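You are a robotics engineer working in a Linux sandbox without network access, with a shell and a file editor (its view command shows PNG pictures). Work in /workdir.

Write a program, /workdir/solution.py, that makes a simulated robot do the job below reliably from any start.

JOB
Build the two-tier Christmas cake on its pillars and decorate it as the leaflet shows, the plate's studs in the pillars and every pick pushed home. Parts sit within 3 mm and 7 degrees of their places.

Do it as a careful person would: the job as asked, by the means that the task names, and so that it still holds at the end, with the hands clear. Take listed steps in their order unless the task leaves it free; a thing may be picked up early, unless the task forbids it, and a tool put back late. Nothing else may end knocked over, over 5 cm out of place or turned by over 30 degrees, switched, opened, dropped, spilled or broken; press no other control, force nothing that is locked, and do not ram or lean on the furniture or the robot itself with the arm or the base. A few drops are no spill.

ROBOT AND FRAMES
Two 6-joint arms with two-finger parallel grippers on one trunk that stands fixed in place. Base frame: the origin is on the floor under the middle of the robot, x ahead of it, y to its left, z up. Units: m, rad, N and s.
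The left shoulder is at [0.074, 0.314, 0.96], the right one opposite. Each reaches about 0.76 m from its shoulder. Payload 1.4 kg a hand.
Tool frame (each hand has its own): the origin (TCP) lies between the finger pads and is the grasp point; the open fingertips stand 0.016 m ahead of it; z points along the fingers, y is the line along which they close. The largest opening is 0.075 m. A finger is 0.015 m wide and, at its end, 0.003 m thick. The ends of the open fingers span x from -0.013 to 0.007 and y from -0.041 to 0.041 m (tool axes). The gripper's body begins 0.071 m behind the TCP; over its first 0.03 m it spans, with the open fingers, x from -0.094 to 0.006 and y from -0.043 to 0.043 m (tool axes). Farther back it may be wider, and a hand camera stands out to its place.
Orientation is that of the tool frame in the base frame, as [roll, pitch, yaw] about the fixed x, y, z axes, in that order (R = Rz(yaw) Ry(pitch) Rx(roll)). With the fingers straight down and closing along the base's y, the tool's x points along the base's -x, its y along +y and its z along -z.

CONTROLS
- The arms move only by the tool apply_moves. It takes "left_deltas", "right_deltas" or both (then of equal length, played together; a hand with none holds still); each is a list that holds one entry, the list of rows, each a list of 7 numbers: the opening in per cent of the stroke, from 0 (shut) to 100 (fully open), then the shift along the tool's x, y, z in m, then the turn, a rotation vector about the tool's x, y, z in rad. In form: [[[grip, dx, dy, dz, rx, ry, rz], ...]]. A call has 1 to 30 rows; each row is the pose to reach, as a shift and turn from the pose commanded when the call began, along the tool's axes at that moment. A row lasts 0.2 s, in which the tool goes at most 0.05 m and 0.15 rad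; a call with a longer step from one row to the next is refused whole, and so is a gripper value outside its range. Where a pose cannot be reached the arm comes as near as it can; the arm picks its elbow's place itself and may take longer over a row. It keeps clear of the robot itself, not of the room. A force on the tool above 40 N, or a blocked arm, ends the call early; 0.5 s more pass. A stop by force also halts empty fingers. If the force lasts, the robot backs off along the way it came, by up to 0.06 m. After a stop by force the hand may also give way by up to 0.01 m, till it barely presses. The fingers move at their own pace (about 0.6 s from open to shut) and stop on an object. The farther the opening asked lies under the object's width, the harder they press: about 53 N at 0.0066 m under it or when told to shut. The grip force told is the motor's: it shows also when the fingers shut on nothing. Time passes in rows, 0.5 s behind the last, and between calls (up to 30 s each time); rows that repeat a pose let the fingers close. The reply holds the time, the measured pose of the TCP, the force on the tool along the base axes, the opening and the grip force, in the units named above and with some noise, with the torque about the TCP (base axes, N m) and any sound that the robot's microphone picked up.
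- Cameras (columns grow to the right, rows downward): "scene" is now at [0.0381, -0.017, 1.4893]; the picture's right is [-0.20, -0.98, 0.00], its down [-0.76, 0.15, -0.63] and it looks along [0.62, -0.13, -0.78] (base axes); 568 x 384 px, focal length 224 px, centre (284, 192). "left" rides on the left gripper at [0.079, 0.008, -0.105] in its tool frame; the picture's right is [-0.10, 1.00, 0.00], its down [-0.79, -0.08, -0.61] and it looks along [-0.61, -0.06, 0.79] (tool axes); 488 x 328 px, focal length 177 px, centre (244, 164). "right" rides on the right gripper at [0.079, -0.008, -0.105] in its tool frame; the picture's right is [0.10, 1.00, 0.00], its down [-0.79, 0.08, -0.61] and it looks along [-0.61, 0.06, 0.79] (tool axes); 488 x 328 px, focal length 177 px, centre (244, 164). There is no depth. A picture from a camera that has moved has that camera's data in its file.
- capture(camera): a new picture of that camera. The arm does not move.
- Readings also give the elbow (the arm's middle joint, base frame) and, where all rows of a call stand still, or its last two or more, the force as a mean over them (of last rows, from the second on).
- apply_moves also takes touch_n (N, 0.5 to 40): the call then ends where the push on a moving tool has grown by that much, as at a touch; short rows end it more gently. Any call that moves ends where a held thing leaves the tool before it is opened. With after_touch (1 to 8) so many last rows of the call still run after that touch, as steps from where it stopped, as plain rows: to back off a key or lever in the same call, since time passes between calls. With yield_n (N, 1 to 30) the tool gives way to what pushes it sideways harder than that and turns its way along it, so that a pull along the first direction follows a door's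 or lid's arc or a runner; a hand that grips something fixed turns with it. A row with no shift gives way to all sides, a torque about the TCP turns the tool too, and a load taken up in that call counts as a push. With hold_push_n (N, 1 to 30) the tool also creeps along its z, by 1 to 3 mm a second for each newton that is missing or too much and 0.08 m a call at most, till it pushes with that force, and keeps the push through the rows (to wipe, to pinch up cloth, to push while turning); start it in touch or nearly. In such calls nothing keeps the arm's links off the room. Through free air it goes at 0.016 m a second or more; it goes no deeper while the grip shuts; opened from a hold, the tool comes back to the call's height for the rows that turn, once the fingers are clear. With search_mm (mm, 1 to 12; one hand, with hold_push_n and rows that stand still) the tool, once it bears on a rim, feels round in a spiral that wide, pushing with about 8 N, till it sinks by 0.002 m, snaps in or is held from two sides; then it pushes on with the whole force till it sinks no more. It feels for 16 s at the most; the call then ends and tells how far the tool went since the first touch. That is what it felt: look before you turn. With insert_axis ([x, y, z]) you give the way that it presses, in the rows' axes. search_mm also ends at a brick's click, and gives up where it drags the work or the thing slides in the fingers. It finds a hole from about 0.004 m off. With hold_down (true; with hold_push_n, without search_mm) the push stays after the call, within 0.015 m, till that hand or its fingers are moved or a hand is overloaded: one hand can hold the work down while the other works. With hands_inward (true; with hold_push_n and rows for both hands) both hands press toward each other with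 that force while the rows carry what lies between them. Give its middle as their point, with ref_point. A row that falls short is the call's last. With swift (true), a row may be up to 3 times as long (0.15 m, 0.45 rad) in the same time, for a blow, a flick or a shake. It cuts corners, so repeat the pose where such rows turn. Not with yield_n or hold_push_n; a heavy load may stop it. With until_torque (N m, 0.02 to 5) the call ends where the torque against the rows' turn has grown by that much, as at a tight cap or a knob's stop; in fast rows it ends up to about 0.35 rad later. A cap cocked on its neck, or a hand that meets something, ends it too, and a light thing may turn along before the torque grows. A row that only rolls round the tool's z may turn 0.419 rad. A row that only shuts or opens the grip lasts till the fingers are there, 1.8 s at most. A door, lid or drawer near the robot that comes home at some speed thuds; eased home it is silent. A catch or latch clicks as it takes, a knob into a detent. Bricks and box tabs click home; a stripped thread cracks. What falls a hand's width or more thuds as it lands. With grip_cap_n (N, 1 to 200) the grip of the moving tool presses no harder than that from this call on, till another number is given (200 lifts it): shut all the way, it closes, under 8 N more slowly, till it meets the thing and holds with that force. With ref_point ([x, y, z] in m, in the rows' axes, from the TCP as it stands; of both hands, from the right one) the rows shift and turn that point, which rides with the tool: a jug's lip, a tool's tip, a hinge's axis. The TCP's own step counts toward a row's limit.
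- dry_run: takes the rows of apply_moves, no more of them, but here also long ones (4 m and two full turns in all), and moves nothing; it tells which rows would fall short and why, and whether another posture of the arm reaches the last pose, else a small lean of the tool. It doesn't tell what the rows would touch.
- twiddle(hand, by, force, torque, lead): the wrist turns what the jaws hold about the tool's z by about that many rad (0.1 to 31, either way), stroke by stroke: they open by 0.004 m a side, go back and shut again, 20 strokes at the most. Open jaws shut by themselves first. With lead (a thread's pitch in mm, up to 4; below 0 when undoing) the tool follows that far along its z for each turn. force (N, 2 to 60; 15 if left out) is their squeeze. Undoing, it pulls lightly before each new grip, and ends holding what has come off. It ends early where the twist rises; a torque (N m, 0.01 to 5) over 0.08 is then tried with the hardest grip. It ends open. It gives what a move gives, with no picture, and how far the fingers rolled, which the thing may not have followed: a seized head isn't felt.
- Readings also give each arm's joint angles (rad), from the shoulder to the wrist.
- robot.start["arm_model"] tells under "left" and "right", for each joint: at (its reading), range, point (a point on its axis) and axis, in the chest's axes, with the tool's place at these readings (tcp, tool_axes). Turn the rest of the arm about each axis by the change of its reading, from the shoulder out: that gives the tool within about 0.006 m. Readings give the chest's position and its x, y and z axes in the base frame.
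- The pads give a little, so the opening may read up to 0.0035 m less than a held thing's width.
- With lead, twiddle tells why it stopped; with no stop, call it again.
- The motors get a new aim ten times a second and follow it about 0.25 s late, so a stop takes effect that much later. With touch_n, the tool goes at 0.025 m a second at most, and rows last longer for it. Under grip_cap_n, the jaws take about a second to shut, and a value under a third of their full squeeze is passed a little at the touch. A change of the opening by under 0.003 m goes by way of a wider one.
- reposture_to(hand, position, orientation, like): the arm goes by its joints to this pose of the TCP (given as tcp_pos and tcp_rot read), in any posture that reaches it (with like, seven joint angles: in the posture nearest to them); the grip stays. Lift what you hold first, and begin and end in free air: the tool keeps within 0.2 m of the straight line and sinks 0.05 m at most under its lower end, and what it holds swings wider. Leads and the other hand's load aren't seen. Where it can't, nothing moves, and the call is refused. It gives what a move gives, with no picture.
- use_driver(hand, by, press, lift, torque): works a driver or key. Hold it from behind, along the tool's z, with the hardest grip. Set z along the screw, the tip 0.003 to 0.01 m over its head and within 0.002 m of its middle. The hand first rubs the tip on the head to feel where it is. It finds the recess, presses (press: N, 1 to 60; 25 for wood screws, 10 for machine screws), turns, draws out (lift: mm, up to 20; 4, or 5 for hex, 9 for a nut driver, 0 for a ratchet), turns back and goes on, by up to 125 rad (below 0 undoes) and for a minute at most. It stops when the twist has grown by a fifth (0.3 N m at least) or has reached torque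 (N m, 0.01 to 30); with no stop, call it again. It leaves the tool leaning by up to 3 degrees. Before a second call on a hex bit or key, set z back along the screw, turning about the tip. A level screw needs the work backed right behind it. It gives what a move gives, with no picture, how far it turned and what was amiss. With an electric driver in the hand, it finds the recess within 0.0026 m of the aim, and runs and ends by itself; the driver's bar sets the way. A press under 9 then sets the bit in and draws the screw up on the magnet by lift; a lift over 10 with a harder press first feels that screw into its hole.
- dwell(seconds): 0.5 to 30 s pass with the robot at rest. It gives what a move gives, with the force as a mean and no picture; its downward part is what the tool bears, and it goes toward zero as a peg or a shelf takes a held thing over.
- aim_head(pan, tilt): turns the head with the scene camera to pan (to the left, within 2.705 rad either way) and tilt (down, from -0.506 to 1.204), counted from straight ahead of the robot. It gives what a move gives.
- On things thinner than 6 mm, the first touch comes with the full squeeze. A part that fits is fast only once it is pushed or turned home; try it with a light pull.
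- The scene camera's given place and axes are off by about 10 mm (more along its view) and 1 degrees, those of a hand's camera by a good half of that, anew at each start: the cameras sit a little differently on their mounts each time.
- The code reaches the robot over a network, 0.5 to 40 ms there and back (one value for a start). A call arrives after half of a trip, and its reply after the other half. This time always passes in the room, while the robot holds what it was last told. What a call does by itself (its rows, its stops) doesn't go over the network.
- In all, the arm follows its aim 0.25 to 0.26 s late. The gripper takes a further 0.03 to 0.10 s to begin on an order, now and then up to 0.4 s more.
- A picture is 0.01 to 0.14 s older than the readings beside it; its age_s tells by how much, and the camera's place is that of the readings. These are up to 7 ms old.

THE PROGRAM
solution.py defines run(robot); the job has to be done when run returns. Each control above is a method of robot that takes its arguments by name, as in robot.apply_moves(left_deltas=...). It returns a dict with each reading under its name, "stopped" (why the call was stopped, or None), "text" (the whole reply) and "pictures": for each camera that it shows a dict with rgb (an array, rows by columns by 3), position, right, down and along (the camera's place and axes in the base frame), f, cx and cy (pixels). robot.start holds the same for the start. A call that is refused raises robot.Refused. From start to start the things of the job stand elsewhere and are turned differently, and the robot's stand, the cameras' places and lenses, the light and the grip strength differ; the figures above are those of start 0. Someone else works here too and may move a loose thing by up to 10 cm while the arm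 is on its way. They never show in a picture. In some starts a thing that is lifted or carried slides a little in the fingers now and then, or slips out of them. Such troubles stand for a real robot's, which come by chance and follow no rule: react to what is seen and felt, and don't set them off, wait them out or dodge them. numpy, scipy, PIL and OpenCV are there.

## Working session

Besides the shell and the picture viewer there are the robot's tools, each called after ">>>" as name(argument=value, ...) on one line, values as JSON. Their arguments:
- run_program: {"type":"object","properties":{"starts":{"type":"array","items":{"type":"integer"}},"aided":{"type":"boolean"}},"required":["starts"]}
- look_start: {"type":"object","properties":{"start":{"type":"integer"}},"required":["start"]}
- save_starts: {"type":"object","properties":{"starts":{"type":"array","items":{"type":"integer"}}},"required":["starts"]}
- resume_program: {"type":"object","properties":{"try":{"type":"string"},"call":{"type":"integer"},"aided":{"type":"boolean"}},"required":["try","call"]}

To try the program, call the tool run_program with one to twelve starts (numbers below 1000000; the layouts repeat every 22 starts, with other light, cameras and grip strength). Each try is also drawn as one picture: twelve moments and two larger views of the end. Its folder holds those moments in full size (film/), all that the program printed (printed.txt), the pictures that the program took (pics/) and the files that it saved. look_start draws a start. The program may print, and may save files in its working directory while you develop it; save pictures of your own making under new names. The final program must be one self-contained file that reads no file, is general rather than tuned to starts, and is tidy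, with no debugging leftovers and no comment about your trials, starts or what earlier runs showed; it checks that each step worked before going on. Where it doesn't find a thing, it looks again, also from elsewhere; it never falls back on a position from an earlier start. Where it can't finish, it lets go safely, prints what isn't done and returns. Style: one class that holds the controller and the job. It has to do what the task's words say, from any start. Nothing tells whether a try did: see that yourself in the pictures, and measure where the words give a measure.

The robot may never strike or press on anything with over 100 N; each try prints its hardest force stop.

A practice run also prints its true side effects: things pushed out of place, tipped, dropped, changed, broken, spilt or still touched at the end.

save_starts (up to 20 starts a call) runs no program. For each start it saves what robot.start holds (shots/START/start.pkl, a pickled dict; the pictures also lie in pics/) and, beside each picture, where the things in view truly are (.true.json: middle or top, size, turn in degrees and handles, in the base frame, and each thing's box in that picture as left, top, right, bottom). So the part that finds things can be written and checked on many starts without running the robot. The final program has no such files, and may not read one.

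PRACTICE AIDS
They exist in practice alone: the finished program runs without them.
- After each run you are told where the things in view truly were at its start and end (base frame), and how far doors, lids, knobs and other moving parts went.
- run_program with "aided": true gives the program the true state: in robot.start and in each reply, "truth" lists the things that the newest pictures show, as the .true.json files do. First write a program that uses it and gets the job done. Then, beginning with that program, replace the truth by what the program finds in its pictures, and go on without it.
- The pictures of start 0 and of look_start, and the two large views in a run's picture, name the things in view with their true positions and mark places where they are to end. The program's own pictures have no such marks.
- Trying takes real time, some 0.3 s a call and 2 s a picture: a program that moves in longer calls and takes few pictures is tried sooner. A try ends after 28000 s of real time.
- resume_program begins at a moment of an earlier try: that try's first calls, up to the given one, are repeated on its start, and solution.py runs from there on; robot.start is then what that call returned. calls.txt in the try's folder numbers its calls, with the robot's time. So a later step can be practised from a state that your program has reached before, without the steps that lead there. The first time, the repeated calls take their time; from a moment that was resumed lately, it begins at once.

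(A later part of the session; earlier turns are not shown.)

```bash
cd /workdir && cat src/a_geometry.py src/b_models.py
```

```text
"""Builds and decorates the two-tier Christmas cake.

One Kalman filter holds the pose of every thing together with the errors of the joints and of the
camera mounts. It is fed by fitting the outlines of simple solid models to the pictures, so parts are
steered by where they are seen to be rather than by the arms' readings.
"""
from functools import lru_cache
from itertools import product
from types import SimpleNamespace as Record

import cv2
import numpy as np
from scipy.ndimage import gaussian_filter1d
from scipy.spatial import ConvexHull
from scipy.spatial.transform import Rotation

MM = 0.001
DEG = np.pi / 180
UP = np.array([0.0, 0.0, 1.0])
HANDS = ("left", "right")
OTHER = {"left": "right", "right": "left"}
SIDE = {"left": 1, "right": -1}
JOINTS = [0, 1, 3, 4, 5, 6]


# ---------------------------------------------------------------- poses

def rotation(vector):
    return cv2.Rodrigues(np.array(vector, float))[0]


def rotation_vector(matrix):
    return Rotation.from_matrix(matrix[:3, :3]).as_rotvec()


def pose(position=(0, 0, 0), turn=(0, 0, 0)):
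    """A 4x4 pose from a position and a rotation vector or matrix."""
    T = np.eye(4)
    T[:3, :3] = turn if np.ndim(turn) == 2 else rotation(turn)
    T[:3, 3] = position
    return T


def upright(position, yaw=0.0):
    return pose(position, yaw * UP)


def from_twist(twist):
    return pose(twist[:3], twist[3:6])


def to_twist(T):
    return np.r_[T[:3, 3], rotation_vector(T)]


def inverse(T):
    return pose(-T[:3, :3].T @ T[:3, 3], T[:3, :3].T)


def place(T, points):
    return np.asarray(points) @ T[:3, :3].T + T[:3, 3]


def shifted(T, shift):
    return pose(T[:3, 3] + shift, T[:3, :3])


def backed(T, distance):
    """A hand's pose drawn back along its fingers and upward."""
    return shifted(T, 0.6 * distance * (UP - T[:3, 2]))


def adjoint(T):
    """Carries a twist from the frame T to the frame that T is given in."""
    R = T[:3, :3]
    return np.block([[R, np.cross(T[:3, 3], R.T).T], [np.zeros((3, 3)), R]])


def yaw_of(T):
    return np.arctan2(T[1, 0], T[0, 0])


def lean_of(T):
    return np.arccos(np.clip(T[2, 2], -1, 1))


def wrap(angle, period=2 * np.pi):
    return (angle + period / 2) % period - period / 2


def polar(radius, angle, z=0.0):
    return np.array([radius * np.cos(angle), radius * np.sin(angle), z])


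def ramp(x, zero, one):
    return np.clip((x - zero) / (one - zero), 0, 1)


def eased(count):
    """Shares of a way for a move of count rows that starts and ends softly."""
    shares = np.arange(1, count + 1) / count
    return shares ** 2 * (3 - 2 * shares)


def between(start, goal, step=0.015, count=None):
    """Poses along the straight way from start to goal, about a step apart unless their count is given."""
    shift, turn = goal[:3, 3] - start[:3, 3], rotation_vector(inverse(start) @ goal)
    count = count or 8 + int(max(length(shift), 0.3 * length(turn)) / step)
    return [shifted(start, share * shift) @ pose(turn=share * turn) for share in eased(count)]


def length(vectors):
    return np.linalg.norm(vectors, axis=-1)


def hand_axes(yaw, tilt, roll=0.0):
    """Fingers pointing along yaw, raised by tilt from straight down and rolled about themselves."""
    return rotation(yaw * UP) @ rotation([0, -tilt, 0]) @ np.diag([-1.0, 1, -1]) @ rotation(roll * UP)


# ---------------------------------------------------------------- solids (sizes in mm)

def solid(colour, points, traced=True):
    """A convex solid; the outline of a traced one is looked for in the pictures."""
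    points = np.asarray(points, float) * MM
    middle = (points.max(0) + points.min(0)) / 2
    hull = ConvexHull(points)
    return Record(colour=colour, points=points, planes=np.unique(np.round(hull.equations, 6), axis=0), traced=traced,
                  middle=middle, radius=length(points - middle).max(), faces=points[hull.simplices], area=hull.area)


def moved(body, T):
    return Record(**{**vars(body), "points": place(T, body.points), "middle": place(T, body.middle),
                     "planes": body.planes @ inverse(T)})


def skin(solids):
    """Points scattered over the surface of solids, some millimetres apart."""
    random, points = np.random.default_rng(0), []
    for body in solids:
        areas = length(np.cross(body.faces[:, 1] - body.faces[:, 0], body.faces[:, 2] - body.faces[:, 0]))
        count = int(min(body.area / (4 * MM) ** 2, 300))
        faces = body.faces[random.choice(len(areas), count, p=areas / areas.sum())]
        points += [body.points, np.einsum("nk,nki->ni", random.dirichlet([0.6] * 3, count), faces)]
    return np.vstack(points)


def distance_to(solids, points, most):
    """About the least distance from points to solids, up to most; negative inside."""
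    for body in solids:
        near = points[length(points - body.middle) < body.radius + most]
        if len(near):
            most = min(most, (near @ body.planes[:, :3].T + body.planes[:, 3]).max(1).min())
    return most


def lathe(profile, at=(0, 0, 0)):
    radius, z = np.array(profile, float).T
    count = 48 if radius.max() > 30 else 16
    angles = np.arange(count) * 2 * np.pi / count
    radius = radius * (1 + np.pi ** 2 / (3 * count ** 2))
    rings = [np.outer(radius, np.cos(angles)), np.outer(radius, np.sin(angles)), np.outer(z, np.ones(count))]
    return np.stack(rings, -1).reshape(-1, 3) + at


def ball(radius, at):
    angles = np.linspace(0.15, np.pi - 0.15, 9)
    return lathe(1.01 * radius * np.c_[np.sin(angles), np.cos(angles)], at)


def box(xs, ys, zs):
    return np.array([(x, y, z) for x in xs for y in ys for z in zs], float)


def spot(radius, at):
    return lathe([(radius, 0.0), (radius, 0.05)], at)


def turned(points, vector):
    return np.asarray(points, float) @ rotation(vector).T


def drum(radius, bottom, top, rounding):
    angles = np.linspace(0, np.pi / 2, 4)
    shoulder = np.c_[radius - rounding * (1 - np.cos(angles)), top - rounding * (1 - np.sin(angles))]
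    return lathe([(radius, bottom), *shoulder])


def finger(side, opening):
    stations = ((16.1, -3.9, 0, 2.6), (-10.1, -27.8, 0.6, 7.3), (-50, -66, 3.3, 23.7))
    rings = [np.array([(6.9, inner, z), (6.9, outer, z), (back, inner, z), (back, inner + 1.5, z)])
             for z, back, inner, outer in stations]
    return [solid("dark", (np.vstack(pair) + [0, opening / 2, 0]) * [1, side, 1]) for pair in zip(rings, rings[1:])]


@lru_cache(maxsize=None)
def hand_solids(opening):
    """The fingers, their carriage, the wrist and the camera on its stalk."""
    width = max(opening / 2 + 26, 44)
    behind = [box((-92, 8), (-width, width), (-62, -48)), box((-92, 4), (-44, 44), (-90, -62)),
              lathe([(30, -90), (30, -240)], (-44, 0, 0)), box((83, 102), (-18, 18), (-132, -108)),
              box((-20, 85), (-12, 12), (-122, -114))]
    return finger(1, opening) + finger(-1, opening) + [solid("dark", points, False) for points in behind]


@lru_cache(maxsize=None)
def hand_skin(opening):
    return skin(hand_solids(opening))


def furniture(edge):
    """The table from its near edge on, and the robot's own stand."""
    return [solid("side", box((edge / MM, 1000), (-800, 800), (-30, -0.2)), False),
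            solid("side", box((-200, 190), (-500, 500), (0, 190)), False)]


def spread(millimetres, degrees):
    """Standard deviations of a twist."""
    return np.r_[np.ones(3) * millimetres * MM, np.ones(3) * degrees * DEG]


THIRDS = np.arange(3) * 120 * DEG
TABLE_Z = 0.74
CAKE_TOP, SMALL_TOP, PILLAR_TOP, PLATE_TOP, PEG_TOP, BLOCK_TOP = 87.4, 60.2, 69.8, 4.0, 37.5, 36.0
STUD, PIN, SPIKE = 10.5, 20.0, 75.0
PILLAR_HOLES = [polar(52.3, angle + 90 * DEG, CAKE_TOP) for angle in THIRDS]
HOLLY_HOLES = [polar(69.4, angle + 30 * DEG, CAKE_TOP) for angle in THIRDS]
CENTRE_HOLE = np.array([0, 0, CAKE_TOP])
PILLAR_SEATS = [hole + 0.7 * UP for hole in PILLAR_HOLES]
PLATE_SEAT = CENTRE_HOLE + (PILLAR_TOP + 1.5) * UP
LEAF = [(x, y, z) for x, half in ((0, 0), (3.2, 3), (10.8, 6.8), (18.1, 0)) for y in (-half, half) for z in (0, 3.1)]
FLAKE_ARM = [[(x, y, z) for half, z in piece for x in (-half, half) for y in (-3.65, 3.65)]
             for piece in (((3.4, 0), (2.65, 16.2), (0.6, 21.3)), ((0, 6.4), (6.7, 15.1), (0, 16.7)))]
PICK_PIN = solid("pin", lathe([(0.6, -PIN), (2, 4 - PIN), (2, 0)]))


def small_cake(squash=1.0):
    """The upper tier; it grows narrower along y while it is squeezed."""
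    beads = [(49.7 + 2.9 * np.cos(angle), 3.8 + 2.9 * np.sin(angle)) for angle in np.linspace(-90, 90, 7) * DEG]
    pieces = (("icing", drum(50, 24, SMALL_TOP, 5.5)), ("red", lathe([(50.2, 8.4), (50.2, 24)])), ("green", lathe(beads)),
              ("hole", spot(2.9, SMALL_TOP * UP)), ("white", lathe([(50, 0), (50, 8.4)])))
    return [solid(colour, points * [1, squash, 1], colour != "white") for colour, points in pieces]


# Parts have their origin where they bear on what carries them, with z up.
MODELS = {
    "cake": [solid("icing", drum(90, 36.3, CAKE_TOP, 5.3)), solid("red", lathe([(90.1, 18), (90.1, 36.3)])),
             solid("red", lathe([(94, 0), (94, 20)]), False), solid("board", lathe([(114.8, 11.3), (114.8, 11.8)])),
             *(solid("hole", spot(6.2, hole)) for hole in PILLAR_HOLES),
             *(solid("hole", spot(2.9, hole)) for hole in (CENTRE_HOLE, *HOLLY_HOLES))],
    "small cake": small_cake(),
    "plate": [solid("white", lathe([(67.4, 0.2), (68, 0.8), (68, 3.3), (67.4, PLATE_TOP)])),
              solid("icing", lathe([(5.9, PLATE_TOP), (5.9, PEG_TOP - 3.4), (4.2, PEG_TOP)])),
              *(solid("pin", lathe([(3.5, -STUD), (5, 2 - STUD), (5, 0)], hole * [1, 1, 0])) for hole in PILLAR_HOLES),
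              *(solid("dot", spot(2.8, polar(60.8, angle + 90 * DEG, PLATE_TOP))) for angle in THIRDS)],
    "block": [solid("wood", box((-90, 90), (-105, 105), (BLOCK_TOP - 0.1, BLOCK_TOP))),
              solid("side", box((-89.8, 89.8), (-104.8, 104.8), (0, BLOCK_TOP - 1)))],
    "pillar": [solid("white", lathe(profile)) for profile in (
        [(4, -SPIKE), (6.05, 4 - SPIKE), (6.05, 0)], [(10.6, 0), (10.6, 3.4), (8, 11.4)], [(8.3, 11.4), (7.4, 51.6)],
        [(7.4, 51.6), (11.05, 58.8), (11.05, PILLAR_TOP)])],
    "tree": [PICK_PIN, *(solid("green", lathe(profile)) for profile in (
        [(16, 0.4), (8.9, 18.8)], [(11.9, 18.8), (5, 35.3)], [(8.1, 35.3), (0.6, 52.2)]))],
    "holly": [PICK_PIN, *(solid("red", ball(5.4, polar(5, angle + 30 * DEG, 8.6))) for angle in THIRDS),
              *(solid("green", turned(LEAF, (angle - 30 * DEG) * UP)) for angle in THIRDS)],
    "snowflake": [PICK_PIN, solid("gold", lathe([(5.6, 0), (5.6, 3.3)])),
                  *(solid("gold", turned(piece, (0, k * 60 * DEG, 0)) + 26.1 * UP) for piece in FLAKE_ARM for k in range(6))],
}
# The holes of the block: x, y, the height of the part's seat and the part's yaw in degrees.
BLOCK_HOLES = {"tree": (-30, -11.6, 36, 0), "snowflake": (40, -11.8, 36, 0),
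               "holly 1": (-55, -79.7, 36, 0), "holly 2": (5, -79.7, 36, 40), "holly 3": (65, -79.7, 36, 80),
               "pillar 1": (-60, 70.1, 80, 0), "pillar 2": (0, 70.1, 80, 0), "pillar 3": (60, 70.1, 80, 0)}

JOINT_ERROR = np.array([0.015, 0.015, 0.02, 0.03, 0.02, 0.05])
JOINT_PLAY = np.array([0.003, 0.0025, 0.003, 0.0035, 0.0035, 0.005])
JOINT_FRICTION = np.array([0.0003, 0.0025, 0.001, 0.010, 0.0045, 0.0035])  # lead that just sets a joint going
JOINT_STIFFNESS = np.array([200, 200, 200, 13, 13, 11])
MOST_BIAS = np.array([0.02, 0.04, 0.04, 0.08, 0.04, 0.04])
MODEL_ERROR = spread(0.2, 0.15)
VAGUE = {"holly": 0.05, "tree": 0.015, "snowflake": 0.02}
YIELDING = spread((0.3, 0.3, 2), 0.1)  # a cake gives way by about a millimetre for each newton

# holds lists the ways to grip a part: the bearing of the fingers in degrees and the point that goes to the point pad
# of the hand. A grip is good if it reads width. The part may go in at any period of degrees; draw frees it.
# Opened only to snug, the fingers come to rest on a holly's leaves rather than beside them.
KINDS = {
    "tree": Record(holds=[(turn, 22 * UP) for turn in range(0, 360, 10)], pad=(0, 0, 0), opening=46, snug=None,
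                   width=(20, 33), force=15, pin=PIN, draw=PIN, period=10),
    "holly": Record(holds=[(turn + back, polar(2.5, turn * DEG, 7.9)) for turn in (90, 210, 330) for back in (0, 180)],
                    pad=(3, 0, 12.2), opening=40, snug=23, width=(16, 21), force=15, pin=PIN, draw=PIN, period=10),
    "pillar": Record(holds=[(turn, 56 * UP) for turn in range(0, 360, 10)], pad=(0, 0, 0), opening=42, snug=None,
                     width=(13, 24), force=35, pin=SPIKE, draw=31, period=10),
    "snowflake": Record(holds=[(turn, 26 * UP) for turn in (90, 270)], pad=(0, 0, 0), opening=58, snug=None,
                        width=(28, 44), force=15, pin=PIN, draw=PIN, period=10),
    "plate": Record(holds=[(turn, 27 * UP) for turn in range(0, 360, 10)], pad=(0, 0, 0), opening=36, snug=None,
                    width=(8, 14), force=30, pin=STUD, draw=STUD, period=120),
}
# The small cake between both hands: the push and its weight in N, the hands' opening and their distance in m.
SQUEEZE, WEIGHT, CLASP, SPAN = 6.0, 5.0, 0.038, 0.074
CLASP_TILT, CLASP_HEIGHT, CARRIED = 56 * DEG, 0.032, 0.025
SQUEEZED = Record(solids=small_cake(0.82), error=spread((0.3, 4, 0.3), 0.15))
FINGERTIPS = np.array([-0.0039, 0, 0.016])
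ATTEMPTS = 4
STANDING = {"cake": 0, "block": 0, "small cake": 0, "plate": STUD}  # heights of their origins over the table


def kind_of(name):
    return name.rstrip(" 123")


@lru_cache(maxsize=None)
def part_skin(kind):
    return skin(MODELS[kind])
```

```bash
cd /workdir && cat src/f_survey.py src/g_job.py
```

```text
    # ------------------------------------------------------------ finding things

    def furnish(self):
        """Enters the things of the job, as yet far off the table."""
        self.add("table", None, pose(TABLE_Z * UP), np.zeros(6), furniture(0.25))
        for count, name in enumerate(STANDING):
            self.add(name, None, pose((2 + count, 0, TABLE_Z + STANDING[name] * MM)), np.zeros(6), MODELS[name])
        for name, (x, y, z, yaw) in BLOCK_HOLES.items():
            self.add(name, "block", upright(np.array([x, y, z]) * MM, yaw * DEG), spread((0.7, 0.7, 0.3), (1, 1, 2)),
                     MODELS[kind_of(name)])

    def locate(self, view, name):
        """Finds a standing thing where it was, else near there, else anywhere on the table."""
        T = self.world(name)
        if self.observe(view, name, 0.75):
            return True
        turns = np.arange(-180, 180, 15) * DEG if name == "block" else np.zeros(1)
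        near = [T @ pose(turn=turn * UP) for turn in turns if abs(turn) < 65 * DEG]
        anywhere = [upright((x, y, T[2, 3]), turn) for x in (0.47, 0.69) for y in np.arange(-0.44, 0.45, 0.22) for turn in turns]
        return self.search(view, name, near, 0.115) or self.search(view, name, anywhere, 0.115)

    def survey(self):
        """With the arms out of the way, finds all that stands on the table; the head turns for what is missing."""
        for hand in HANDS:
            self.park(hand)
        missing = [name for name in STANDING if self.things[name].parent is None]
        for pan, tilt in ((0, 0.9), (0.35, 1.0), (-0.35, 1.0), (0, 0.7)):
            self.take_reading(self.robot.aim_head(pan=pan, tilt=tilt))
            view = self.picture("scene")
            missing = [name for name in missing if not self.locate(view, name)]
            if not missing:
                return self.measure_edge(view)
        raise Trouble(f"the {missing[0]} cannot be found")

    def measure_edge(self, view):
        """Finds the table's near edge on the right, where the picture grows lighter from the floor to the top."""
        xs = np.arange(0.2, 0.46, 0.004)
        grid = np.array([[(x, y, TABLE_Z) for x in xs] for y in np.linspace(-0.35, -0.05, 21)])
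        light = np.median(sample(view, pixels(view, place(inverse(self.world(view.camera)), grid)))[..., 0], axis=0)
        self.table_edge = xs[gaussian_filter1d(light, 1.5, order=1).argmax()]
        self.things["table"].solids = furniture(self.table_edge - 0.02)

    def see(self, names, *cameras):
        """Looks, twice if need be, and insists on finding the named things."""
        for _ in range(2):
            found = self.look(*cameras)
            names = [name for name in names if name not in found]
            if not names:
                return
            for name in names:
                self.loosen(name, spread(4, 5) if self.things[name].parent else spread((5, 5, 0.5), (0, 0, 3)))
        raise Trouble(f"the {names[0]} is not seen where it should be")

    # ------------------------------------------------------------ parts that one hand takes

    def hardship(self, hand, T, rise, opening, skip):
        """What it costs that the hand at T, and rise above it, is short of room or of reach."""
        spare = min(self.reach(hand, shifted(T, z * UP))[1] for z in (0, rise))
        if spare < 4 * MM:
            return np.inf
        points = hand_skin(round(opening / MM))
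        room = min(self.gap(place(backed(T, back), points), (*skip, *HANDS)) for back in (0, 0.02, 0.04))
        return np.inf if room < MM else 40 * max(0.01 - room, 0) + 40 * max(0.02 - spare, 0)

    def askew(self, hand, T):
        """How far the hand's camera side is turned from facing the arm's base."""
        x, y, _ = T[:3, 1]
        return abs(wrap(np.arctan2(-x, y) - self.outward(hand, T[:3, 3])))

    def grasps(self, name):
        """The ways to hold a part: hand, grasp (in the part's frame) and cost."""
        kind, thing = KINDS[kind_of(name)], self.things[name]
        if thing.parent in HANDS:
            return [(thing.parent, inverse(thing.T), 0.0)]
        found = []
        for hand, tilt, (turn, point) in product(HANDS, np.arange(15, 71, 5) * DEG, kind.holds):
            axes = hand_axes(turn * DEG, tilt)
            grasp = pose((point - axes @ kind.pad) * MM, axes)
            askew = self.askew(hand, self.world(name) @ grasp)
            if askew < 65 * DEG:
                found.append((hand, grasp, tilt + 0.7 * askew ** 2))
        return found

    def plan(self, names, carrier, seat):
        """The best part, hand, grasp and turn of the seat for filling a seat on carrier."""
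        kind, base, options, known = KINDS[kind_of(names[0])], self.world(carrier), [], {}
        seats = [seat @ pose(turn=spin * DEG * UP) for spin in range(0, 360, kind.period)]
        for name in names:
            for (hand, grasp, cost), turned_seat in product(self.grasps(name), seats):
                askew = self.askew(hand, base @ turned_seat @ grasp)
                if askew < 65 * DEG:
                    options.append(Record(name=name, hand=hand, grasp=grasp, carrier=carrier, seat=turned_seat,
                                          cost=cost + 0.7 * askew ** 2))
        best = Record(cost=np.inf)
        for option in sorted(options, key=lambda option: option.cost):
            ends = [(self.world(option.name), kind.draw + 15), (base @ option.seat, kind.pin + 20)]
            if self.things[option.name].parent in HANDS:
                ends = [(shifted(base @ option.seat, 5 * MM * UP), kind.pin + 12)]
            for T, rise in ends:
                if option.cost < best.cost:
                    key = option.hand, (T @ option.grasp).round(4).tobytes()
                    if key not in known:
                        known[key] = self.hardship(option.hand, T @ option.grasp, rise * MM, kind.opening * MM, [option.name])
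                    option.cost += known[key]
            best = min(best, option, key=lambda option: option.cost)
        if best.cost == np.inf:
            raise Trouble(f"no hand can take the {kind_of(names[0])} to its place")
        return best

    def grips(self, hand, name):
        least, most = KINDS[kind_of(name)].width
        return least * MM < self.arms[hand].opening < most * MM

    def take(self, plan):
        """Shuts the fingers on a part. A fiddly one is watched from the side, too."""
        name, hand, kind = plan.name, plan.hand, KINDS[kind_of(plan.name)]
        cameras = (hand, OTHER[hand]) if kind.snug else (hand,)

        def goal(back):
            self.see([name], *cameras)
            return backed(self.world(name) @ plan.grasp, back)

        if self.world(name)[1, 3] * SIDE[hand] < 0:
            self.park(OTHER[hand])
        self.set_grip(hand, kind.opening * MM)
        grasp = self.world(name) @ plan.grasp
        self.travel(hand, backed(grasp, 0.07))
        if kind.snug:
            self.watch(OTHER[hand], self.world(name)[:3, 3], [grasp, backed(grasp, 0.07), shifted(grasp, 0.04 * UP)])
        self.slide(hand, goal(0.035))
        self.slide(hand, goal(0.015))
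        if kind.snug:
            self.set_grip(hand, kind.snug * MM)
        grasp = goal(0)
        way = (grasp - backed(grasp, 1))[:3, 3]
        for _ in range(3):
            if not self.creep({hand: grasp}, 2.5 * MM, way / length(way)):
                raise Trouble(f"the fingers do not get round the {name}")
            grasp = goal(0)
            self.say('at grasp', to_twist(inverse(grasp) @ self.world(hand)) * [1e3, 1e3, 1e3, 57, 57, 57])
            if length((grasp - self.world(hand))[:3, 3]) < 1.8 * MM:
                break
        self.set_grip(hand, 0, kind.force)
        self.loosen(name, spread(0.7, (1.5, 1.5, 5)))
        if not self.grips(hand, name):
            raise Trouble(f"the fingers have shut to {self.arms[hand].opening / MM:.0f} mm on the {name}")
        self.attach(name, hand)
        self.arms[hand].load = name
        self.look(*cameras)
        return cameras

    def lift(self, plan, cameras):
        self.slide(plan.hand, shifted(self.world(plan.hand), (KINDS[kind_of(plan.name)].draw + 15) * MM * UP), 0.006)
        self.slacken(plan.hand, 1)
        self.see([plan.name], *cameras)
        self.say('in hand', self.arms[plan.hand].opening * 1e3, to_twist(plan.grasp @ self.things[plan.name].T) * [1e3, 1e3, 1e3, 57, 57, 57], self.truth_of(plan.name))

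    def slacken(self, hand, amount):
        """Allows for the load having slid or swung between the pads."""
        self.loosen(self.arms[hand].load, amount * spread((1, 0.2, 1), (0.7, 2.5, 0.7)), self.world(hand))

    def tip(self, plan):
        """How far the end of a part's pin is beside its hole and over the hole's mouth, in mm."""
        T = inverse(self.world(plan.carrier) @ plan.seat) @ self.world(plan.name)
        x, y, z = place(T, -KINDS[kind_of(plan.name)].pin * MM * UP) / MM
        return np.hypot(x, y), z

    def see_tip(self, plan):
        self.slacken(plan.hand, 0.3)
        self.see([plan.name, plan.carrier], plan.hand, OTHER[plan.hand])
        self.say('tip', place(inverse(self.world(plan.carrier) @ plan.seat) @ self.world(plan.name), -KINDS[kind_of(plan.name)].pin * MM * UP) * 1e3, 'lean', rotation_vector(inverse(self.world(plan.carrier) @ plan.seat) @ self.world(plan.name)) / DEG, self.reading[plan.hand + '_force'], self.truth_of(plan.name))
        return self.tip(plan)

    def over_hole(self, plan, height, ahead=0.0):
        """The hand's pose with the end of the pin at height over the hole and ahead of it, in mm."""
        T = self.world(plan.carrier) @ plan.seat @ pose((height + KINDS[kind_of(plan.name)].pin) * MM * UP)
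        T = T @ inverse(self.things[plan.name].T)
        return shifted(T, ahead * MM * np.cross(T[:3, 1], UP))

    def lower(self, plan, height, step, most, ahead=0.0):
        end = place(self.things[plan.name].T, -KINDS[kind_of(plan.name)].pin * MM * UP)
        return self.creep({plan.hand: self.over_hole(plan, height, ahead)}, step * MM, most=most * MM, point=end)

    def watch_hole(self, plan):
        busy = [self.over_hole(plan, height) for height in (-KINDS[kind_of(plan.name)].pin, 20)]
        self.watch(OTHER[plan.hand], place(self.world(plan.carrier) @ plan.seat, 0.02 * UP), busy)

    def enter(self, plan):
        """Sets the end of the pin in its hole. Later tries vary the aim along the hand's own line of sight."""
        self.travel(plan.hand, self.over_hole(plan, 20))
        self.watch_hole(plan)
        self.slacken(plan.hand, 1)
        for ahead in (0, 0, -2, 2, -4, 4):
            self.see_tip(plan)
            self.slide(plan.hand, self.over_hole(plan, 14, ahead))
            self.see_tip(plan)
            self.lower(plan, 6, 1.5, 7, ahead)
            if self.see_tip(plan)[0] > 2 and not ahead:
                self.lower(plan, 4, 0.6, 7)
                self.see_tip(plan)
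            for most in (9, 4):
                free = self.lower(plan, -6, 1.5, most, ahead)
                self.loosen(plan.carrier, YIELDING)
                beside, over = self.see_tip(plan)
                if over < -3.2 and beside < 5:
                    return
                if not free:
                    break
            self.slide(plan.hand, self.over_hole(plan, 20))
            self.loosen(plan.carrier, YIELDING)
            self.slacken(plan.hand, 2)
        raise Trouble(f"the {plan.name} does not find its hole")

    def press(self, plan):
        """Pushes a part home, as far as the fingers stay clear of what carries it, and lets go."""
        name, hand, carrier, pin = plan.name, plan.hand, plan.carrier, KINDS[kind_of(plan.name)].pin
        for _ in range(3):
            T = inverse(self.world(carrier)) @ self.over_hole(plan, -pin)
            depth = pin + distance_to(self.things[carrier].solids, place(T, self.hand_points(hand, False)), MM) / MM
            self.lower(plan, -depth, 3, 14)
            self.loosen(carrier, YIELDING)
            self.loosen(name, spread((0, 0, 1.2), 0))
            if self.see_tip(plan)[1] < 1.8 - depth:
                break
        self.release(hand, carrier)
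        self.loosen(carrier, YIELDING)
        self.see([name], hand, OTHER[hand])
        self.tell(name, to_twist(inverse(plan.seat) @ self.things[name].T) * [1e3, 1e3, 1e3, 57, 57, 57], self.truth_of(name))
        self.confirm(name, carrier, plan.seat)

    def release(self, hand, carrier):
        """Leaves the load on carrier and backs off."""
        name = self.arms[hand].load
        self.attach(name, carrier)
        self.arms[hand].load = None
        self.set_grip(hand, KINDS[kind_of(name)].opening * MM)
        self.slide(hand, backed(self.world(hand), 0.04))
        self.loosen(name, spread((0.7, 0.7, 2), 1.5))

    def confirm(self, name, carrier, seat):
        """Takes a part as seated if that is how it is seen."""
        off = inverse(self.world(carrier) @ seat) @ self.world(name)
        if length(off[:2, 3]) > 3 * MM or off[2, 3] > 2.2 * MM or lean_of(off) > 6 * DEG:
            raise Trouble(f"the {name} is not home")
        self.seated[name] = seat
        self.constrain(name, carrier, seat @ pose(turn=yaw_of(off) * UP), spread(0.5, (0.7, 0.7, 20)))

    def fill(self, kind, carrier, seat):
        """Puts a part of a kind into a seat; one that has left the block goes before the others."""
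        names = [name for name in self.things if kind_of(name) == kind and name not in self.seated]
        names = [name for name in names if self.things[name].parent != "block"] or names
        plan = self.plan(names, carrier, seat)
        self.tell(plan.name, plan.hand, 'tilt %.0f cost %.2f' % (180 - lean_of(plan.grasp) / DEG, plan.cost), self.reading['time'])
        beside, over = self.tip(plan)
        begun = beside < 4 and over < -3.2
        cameras = None if self.arms[plan.hand].load else self.take(plan)
        if begun:
            yaw, period = yaw_of(inverse(self.world(carrier) @ seat) @ self.world(plan.name)), KINDS[kind].period * DEG
            plan.seat = seat @ pose(turn=(yaw - wrap(yaw, period)) * UP)
            self.watch_hole(plan)
        else:
            if cameras:
                self.lift(plan, cameras)
                plan = self.plan([plan.name], carrier, seat)
            self.enter(plan)
        self.press(plan)
```

```bash
cd /workdir && cat src/d_filter.py
```

```text
class Trouble(Exception):
    """A step did not go as it should."""


class CakeBuilder:
    """The estimate of the scene, the control of the arms and the job."""

    def __init__(self, robot):
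        self.robot = robot
        self.things, self.seated = {}, {}
        self.lost = self.cradled = self.table_edge = None
        self.covariance = np.zeros((0, 0))
        self.arms = {hand: self.make_arm(hand) for hand in HANDS}
        self.add("head", None, pose(), np.zeros(6))
        self.add("scene camera", "head", pose(), spread((8, 8, 12), 1.0))
        for hand, arm in self.arms.items():
            self.add(hand + " arm", None, pose(), np.r_[JOINT_ERROR, JOINT_PLAY])
            self.things[hand + " arm"].hand = hand
            self.add(hand, hand + " arm", pose((-MM, 0, -4 * MM)), spread(2.5, 0.3))
            self.add(hand + " camera", hand, arm.mount, spread((4, 4, 6.5), 0.45))
        self.take_reading(robot.start)

    # ------------------------------------------------------------ arms

    def make_arm(self, hand):
        start = self.robot.start
        model, chest = start["arm_model"][hand], pose(start["chest position"], np.transpose(start["chest axes"]))
        axes = np.array(model["axis"])[JOINTS] @ chest[:3, :3].T
        tool = pose(model["tcp"], Rotation.from_matrix(np.transpose(model["tool_axes"])).as_matrix())
        read = self.read_pose(start, hand)
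        return Record(home=np.array(model["at"])[JOINTS], limits=np.array(model["range"])[JOINTS], tool=chest @ tool,
                      points=place(chest, np.array(model["point"])[JOINTS]), axes=axes / length(axes)[:, None],
                      mount=inverse(read) @ self.camera_pose(start["pictures"][hand]), command=read, grip=100.0,
                      joints=np.array(start[hand + "_joint angles"])[JOINTS], errors=np.zeros(12), opening=None,
                      bias=np.zeros(6), sense=np.zeros(6), push=np.zeros(3), load=None)

    @staticmethod
    def read_pose(reply, hand):
        return pose(reply[hand + "_tcp_pos"], Rotation.from_euler("xyz", reply[hand + "_tcp_rot"]).as_matrix())

    @staticmethod
    def camera_pose(picture):
        axes = np.c_[picture["right"], picture["down"], picture["along"]]
        return pose(picture["position"], Rotation.from_matrix(axes).as_matrix())

    def chain(self, hand, joints):
        """The tool's pose at these joint angles, and each joint's point and axis."""
        arm, T, points, axes = self.arms[hand], np.eye(4), [], []
        for point, axis, angle in zip(arm.points, arm.axes, joints - arm.home):
            points.append(place(T, point))
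            axes.append(T[:3, :3] @ axis)
            R = rotation(axis * angle)
            T = T @ pose(point - R @ point, R)
        return T @ arm.tool, np.array(points), np.array(axes)

    def solve(self, hand, goal, joints, error=0.0):
        """Joint angles near the given ones that, off by error, bring the tool to goal, and the distance left."""
        limits = self.arms[hand].limits
        for _ in range(40):
            T, points, axes = self.chain(hand, joints + error)
            miss = np.r_[goal[:3, 3] - T[:3, 3], 0.3 * rotation_vector(goal @ inverse(T))]
            if length(miss) < 1e-5:
                break
            slopes = np.vstack([np.cross(axes, T[:3, 3] - points).T, 0.3 * axes.T])
            step = np.linalg.solve(slopes.T @ slopes + 1e-5 * np.eye(6), slopes.T @ miss)
            joints = np.clip(joints + step * min(1, 0.4 / abs(step).max()), *limits.T)
        return joints, length(miss)

    def joint_error(self, hand):
        return self.arms[hand].errors.reshape(2, 6).sum(0)

    def true_chain(self, hand):
        return self.chain(hand, self.arms[hand].joints + self.joint_error(hand))

    def take_reading(self, reply):
        self.reading = reply
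        for hand, arm in self.arms.items():
            joints = np.array(reply[hand + "_joint angles"])[JOINTS]
            self.note_joints(hand, (joints + self.solve(hand, self.read_pose(reply, hand), joints)[0]) / 2)
            if reply[hand + "_opening"] != arm.opening:
                arm.opening = reply[hand + "_opening"]
                self.things[hand].solids = hand_solids(round(arm.opening / MM, 1))

    def note_joints(self, hand, joints):
        """Follows the arm's readings; the play in a joint is drawn anew as far as that joint has moved."""
        arm = self.arms[hand]
        kept = np.exp(-np.maximum(abs(joints - arm.joints) - 0.001, 0) / 0.02)
        arm.joints = joints
        arm.errors[6:] *= kept
        rows = self.things[hand + " arm"].rows[6:]
        self.covariance[rows] *= kept[:, None]
        self.covariance[:, rows] *= kept
        self.covariance[rows, rows] += (1 - kept ** 2) * JOINT_PLAY ** 2

    # ------------------------------------------------------------ the filter

    def add(self, name, parent, T, sigmas, solids=()):
        rows = len(self.covariance) + np.arange(len(sigmas))
        self.covariance = np.pad(self.covariance, (0, len(sigmas)))
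        self.things[name] = Record(rows=rows, solids=solids, hand=None, error=MODEL_ERROR)
        self.reset(name, parent, T, sigmas)

    def reset(self, name, parent, T, sigmas):
        """Forgets what was known of a thing and takes it to be at T on parent."""
        thing = self.things[name]
        thing.parent, thing.T = parent, T
        self.covariance[thing.rows] = self.covariance[:, thing.rows] = 0
        self.loosen(name, sigmas)

    def loosen(self, name, sigmas, frame=None):
        """Grows less sure of a thing's pose; sigmas go by its own axes or by those of another frame."""
        rows = self.things[name].rows
        root = np.diag(sigmas) if frame is None else adjoint(inverse(self.world(name)) @ frame) * sigmas
        self.covariance[np.ix_(rows, rows)] += root @ root.T

    def world(self, name):
        if name is None:
            return np.eye(4)
        thing = self.things[name]
        return self.true_chain(thing.hand)[0] if thing.hand else self.world(thing.parent) @ thing.T

    def sensitivity(self, name):
        """How a thing's twist in the base frame depends on the filter's state."""
        if name is None:
            return np.zeros((6, len(self.covariance)))
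        thing = self.things[name]
        slopes = self.sensitivity(thing.parent)
        if thing.hand:
            _, points, axes = self.true_chain(thing.hand)
            slopes[:, thing.rows] = np.tile(np.vstack([np.cross(points, axes).T, axes.T]), 2)
        else:
            slopes[:, thing.rows] = adjoint(self.world(name))
        return slopes

    def relative(self, name, other):
        """How a thing's twist against another, in its own frame, depends on the filter's state."""
        return adjoint(inverse(self.world(name))) @ (self.sensitivity(name) - self.sensitivity(other))

    def attach(self, name, parent):
        """From now on the thing moves with parent."""
        thing = self.things[name]
        change = np.eye(len(self.covariance))
        change[thing.rows] = self.relative(name, parent)
        self.covariance = change @ self.covariance @ change.T
        thing.parent, thing.T = parent, inverse(self.world(parent)) @ self.world(name)

    def doubt(self, name, other):
        """The covariance of a thing's twist against another.

        The outline of a small thing says little about its distance or its lean, as any flaw of its model mimics them.
        """
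        slopes, thing = self.relative(name, other), self.things[name]
        sight = (inverse(self.world(name)) @ self.world(other))[:3, 3]
        vague = np.block([[np.outer(sight, sight), np.zeros((3, 3))], [np.zeros((3, 3)), np.eye(3)]])
        flaw = VAGUE.get(kind_of(name), 0) if other.endswith("camera") else 0
        return slopes @ self.covariance @ slopes.T + np.diag(thing.error ** 2) + flaw ** 2 * vague

    def correct(self, name, other, information, pull):
        """Takes in a measurement of a thing's twist against another, given in information form."""
        before = self.doubt(name, other)
        after = np.linalg.inv(np.linalg.inv(before) + information)
        gain = self.covariance @ self.relative(name, other).T @ np.linalg.inv(before)
        self.covariance -= gain @ (before - after) @ gain.T
        self.covariance = (self.covariance + self.covariance.T) / 2
        step = gain @ after @ pull
        for thing in self.things.values():
            if thing.hand:
                self.arms[thing.hand].errors += step[thing.rows]
            else:
                thing.T = thing.T @ from_twist(step[thing.rows])

    def constrain(self, name, other, T, sigmas):
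        """Takes in that a thing lies at T on another."""
        twist = to_twist(inverse(self.world(name)) @ self.world(other) @ T)
        self.correct(name, other, np.diag(sigmas ** -2.0), twist / sigmas ** 2)

    def family(self, name):
        """A thing and all that it carries."""
        return [name] + [kin for other, thing in self.things.items() if thing.parent == name for kin in self.family(other)]

    # ------------------------------------------------------------ seeing

    def picture(self, camera):
        return self.make_view(camera, self.robot.capture(camera=camera)["pictures"][camera])

    def make_view(self, camera, picture):
        T = self.camera_pose(picture)
        if camera == "scene":
            self.things["head"].T = T
        else:
            arm = self.arms[camera]
            self.note_joints(camera, self.solve(camera, T @ inverse(arm.mount), arm.joints)[0])
        return Record(camera=camera + " camera", image=picture["rgb"].astype("f4"), focal=picture["f"],
                      centre=np.array([picture["cx"], picture["cy"]]) - 0.5)

    def fit(self, view, name):
        """Fits a thing's outline about its expected pose; None if it should not show in this view."""
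        to_camera = inverse(self.world(view.camera))
        others = [(thing.solids, to_camera @ self.world(other)) for other, thing in self.things.items()
                  if other != name and thing.solids]
        return fit_outline(view, self.things[name].solids, to_camera @ self.world(name), others,
                           self.doubt(name, view.camera))

    def observe(self, view, name, support):
        """True if the thing was found and taken in, False if it is missing, None if it cannot be told."""
        result = self.fit(view, name)
        if result is None:
            return None
        if result.support < support or result.surprise > 7:
            return False
        self.correct(name, view.camera, result.information, result.pull)
        return True

    def search(self, view, name, guesses, reach):
        """Looks for a standing thing within reach of the guessed poses and takes it in if it is there."""
        thing, to_camera, kin = self.things[name], inverse(self.world(view.camera)), self.family(name)
        carried = [(self.things[other].solids, inverse(self.world(name)) @ self.world(other)) for other in kin[1:]]
        marks = [body for body in thing.solids if body.colour in ("hole", "dot")]
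        saved = self.covariance.copy(), thing.T

        def ranked(solids, guesses, reach):
            rows = []
            for T in guesses:
                pieces = [(bodies, to_camera @ T @ own) for bodies, own in [(solids, np.eye(4)), *carried]]
                rating, shift = scan(view, pieces, to_camera[:3, :2], reach)
                rows.append((rating, shifted(T, [*shift, 0])))
            return sorted(rows, key=lambda row: -row[0])

        def tried(T):
            self.reset(name, None, T, spread((6, 6, 0.2), (0.05, 0.05, 5)))
            return self.fit(view, name) or Record(support=0)

        free = [row for row in ranked(thing.solids, guesses, reach)
                if self.gap(place(row[1], [0.01 * UP]), (*kin, "table")) > 0.03]
        if not free:
            return False
        T = max(free[:4], key=lambda row: row[0] + tried(row[1]).support)[1]
        result = tried(T)
        if result.support and len(marks) > 1:
            turns = [T @ from_twist(result.twist) @ pose(turn=turn * DEG * UP) for turn in range(-60, 60, 3)]
            result = tried(upright(T[:3, 3], yaw_of(ranked(marks, turns, 1.5 * MM)[0][1])))
        if result.support < 0.6:
            self.covariance, thing.T = saved
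            return False
        self.loosen(name, spread((50, 50, 0), (0, 0, 10)))
        self.correct(name, view.camera, result.information, result.pull)
        return True

    def align(self, view):
        """Brings a camera roughly into line with all that stands before it, taken as one body."""
        to_camera = inverse(self.world(view.camera))
        roots = [name for name in STANDING if self.things[name].parent is None]
        nearest = min(roots, key=lambda name: length((to_camera @ self.world(name))[:3, 3] - (0, 0, 0.2)))
        solids = [moved(body, inverse(self.world(nearest)) @ self.world(name))
                  for root in roots for name in self.family(root) for body in self.things[name].solids]
        others = [(self.things[name].solids, to_camera @ self.world(name)) for hand in HANDS for name in self.family(hand)]
        result = fit_outline(view, solids, to_camera @ self.world(nearest), others, 1.5 * self.doubt(nearest, view.camera))
        self.notes += ' ALL:%d/%.2f/%.1f' % (result.count, result.support, result.surprise) if result else ''
        if result and result.support > 0.4:
            self.correct(nearest, view.camera, result.information / 60, result.pull / 60)

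    def take_in(self, view):
        """Fits all things to a picture, the clear ones first; tells for those in view whether they were found."""
        hand, found = view.camera.split()[0], {}
        if hand in HANDS and self.arms[hand].opening > 0.01:
            self.observe(view, hand, 0.6)
        self.align(view)
        names = [*STANDING, *([OTHER[hand]] if hand in HANDS else []), *BLOCK_HOLES]
        for support in (0.7, 0.5):
            found.update({name: self.observe(view, name, support) for name in names})
            names = [name for name in names if found[name] is False]
        return found

    def reconsider(self, name, views):
        """Tries whether all views agree on a thing some way off its expected pose; if not, nothing changes."""
        covariance, poses = self.covariance.copy(), [thing.T for thing in self.things.values()]
        errors = [arm.errors.copy() for arm in self.arms.values()]
        self.loosen(name, spread(3.5, 4))
        if all(self.observe(view, name, 0.6) for view in views):
            return True
        self.covariance = covariance
        for thing, T in zip(self.things.values(), poses):
            thing.T = T
        for arm, old in zip(self.arms.values(), errors):
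            arm.errors = old
        return False

    def look(self, *cameras):
        """Takes a picture with each camera; tells which things were found in any of them."""
        views = [self.picture(camera) for camera in cameras]
        results = [self.take_in(view) for view in views]
        found = {name for result in results for name in result if result[name]}
        for name in filter(None, (arm.load for arm in self.arms.values())):
            if any(result[name] is False for result in results) and self.reconsider(name, views):
                found.add(name)
        return found
```

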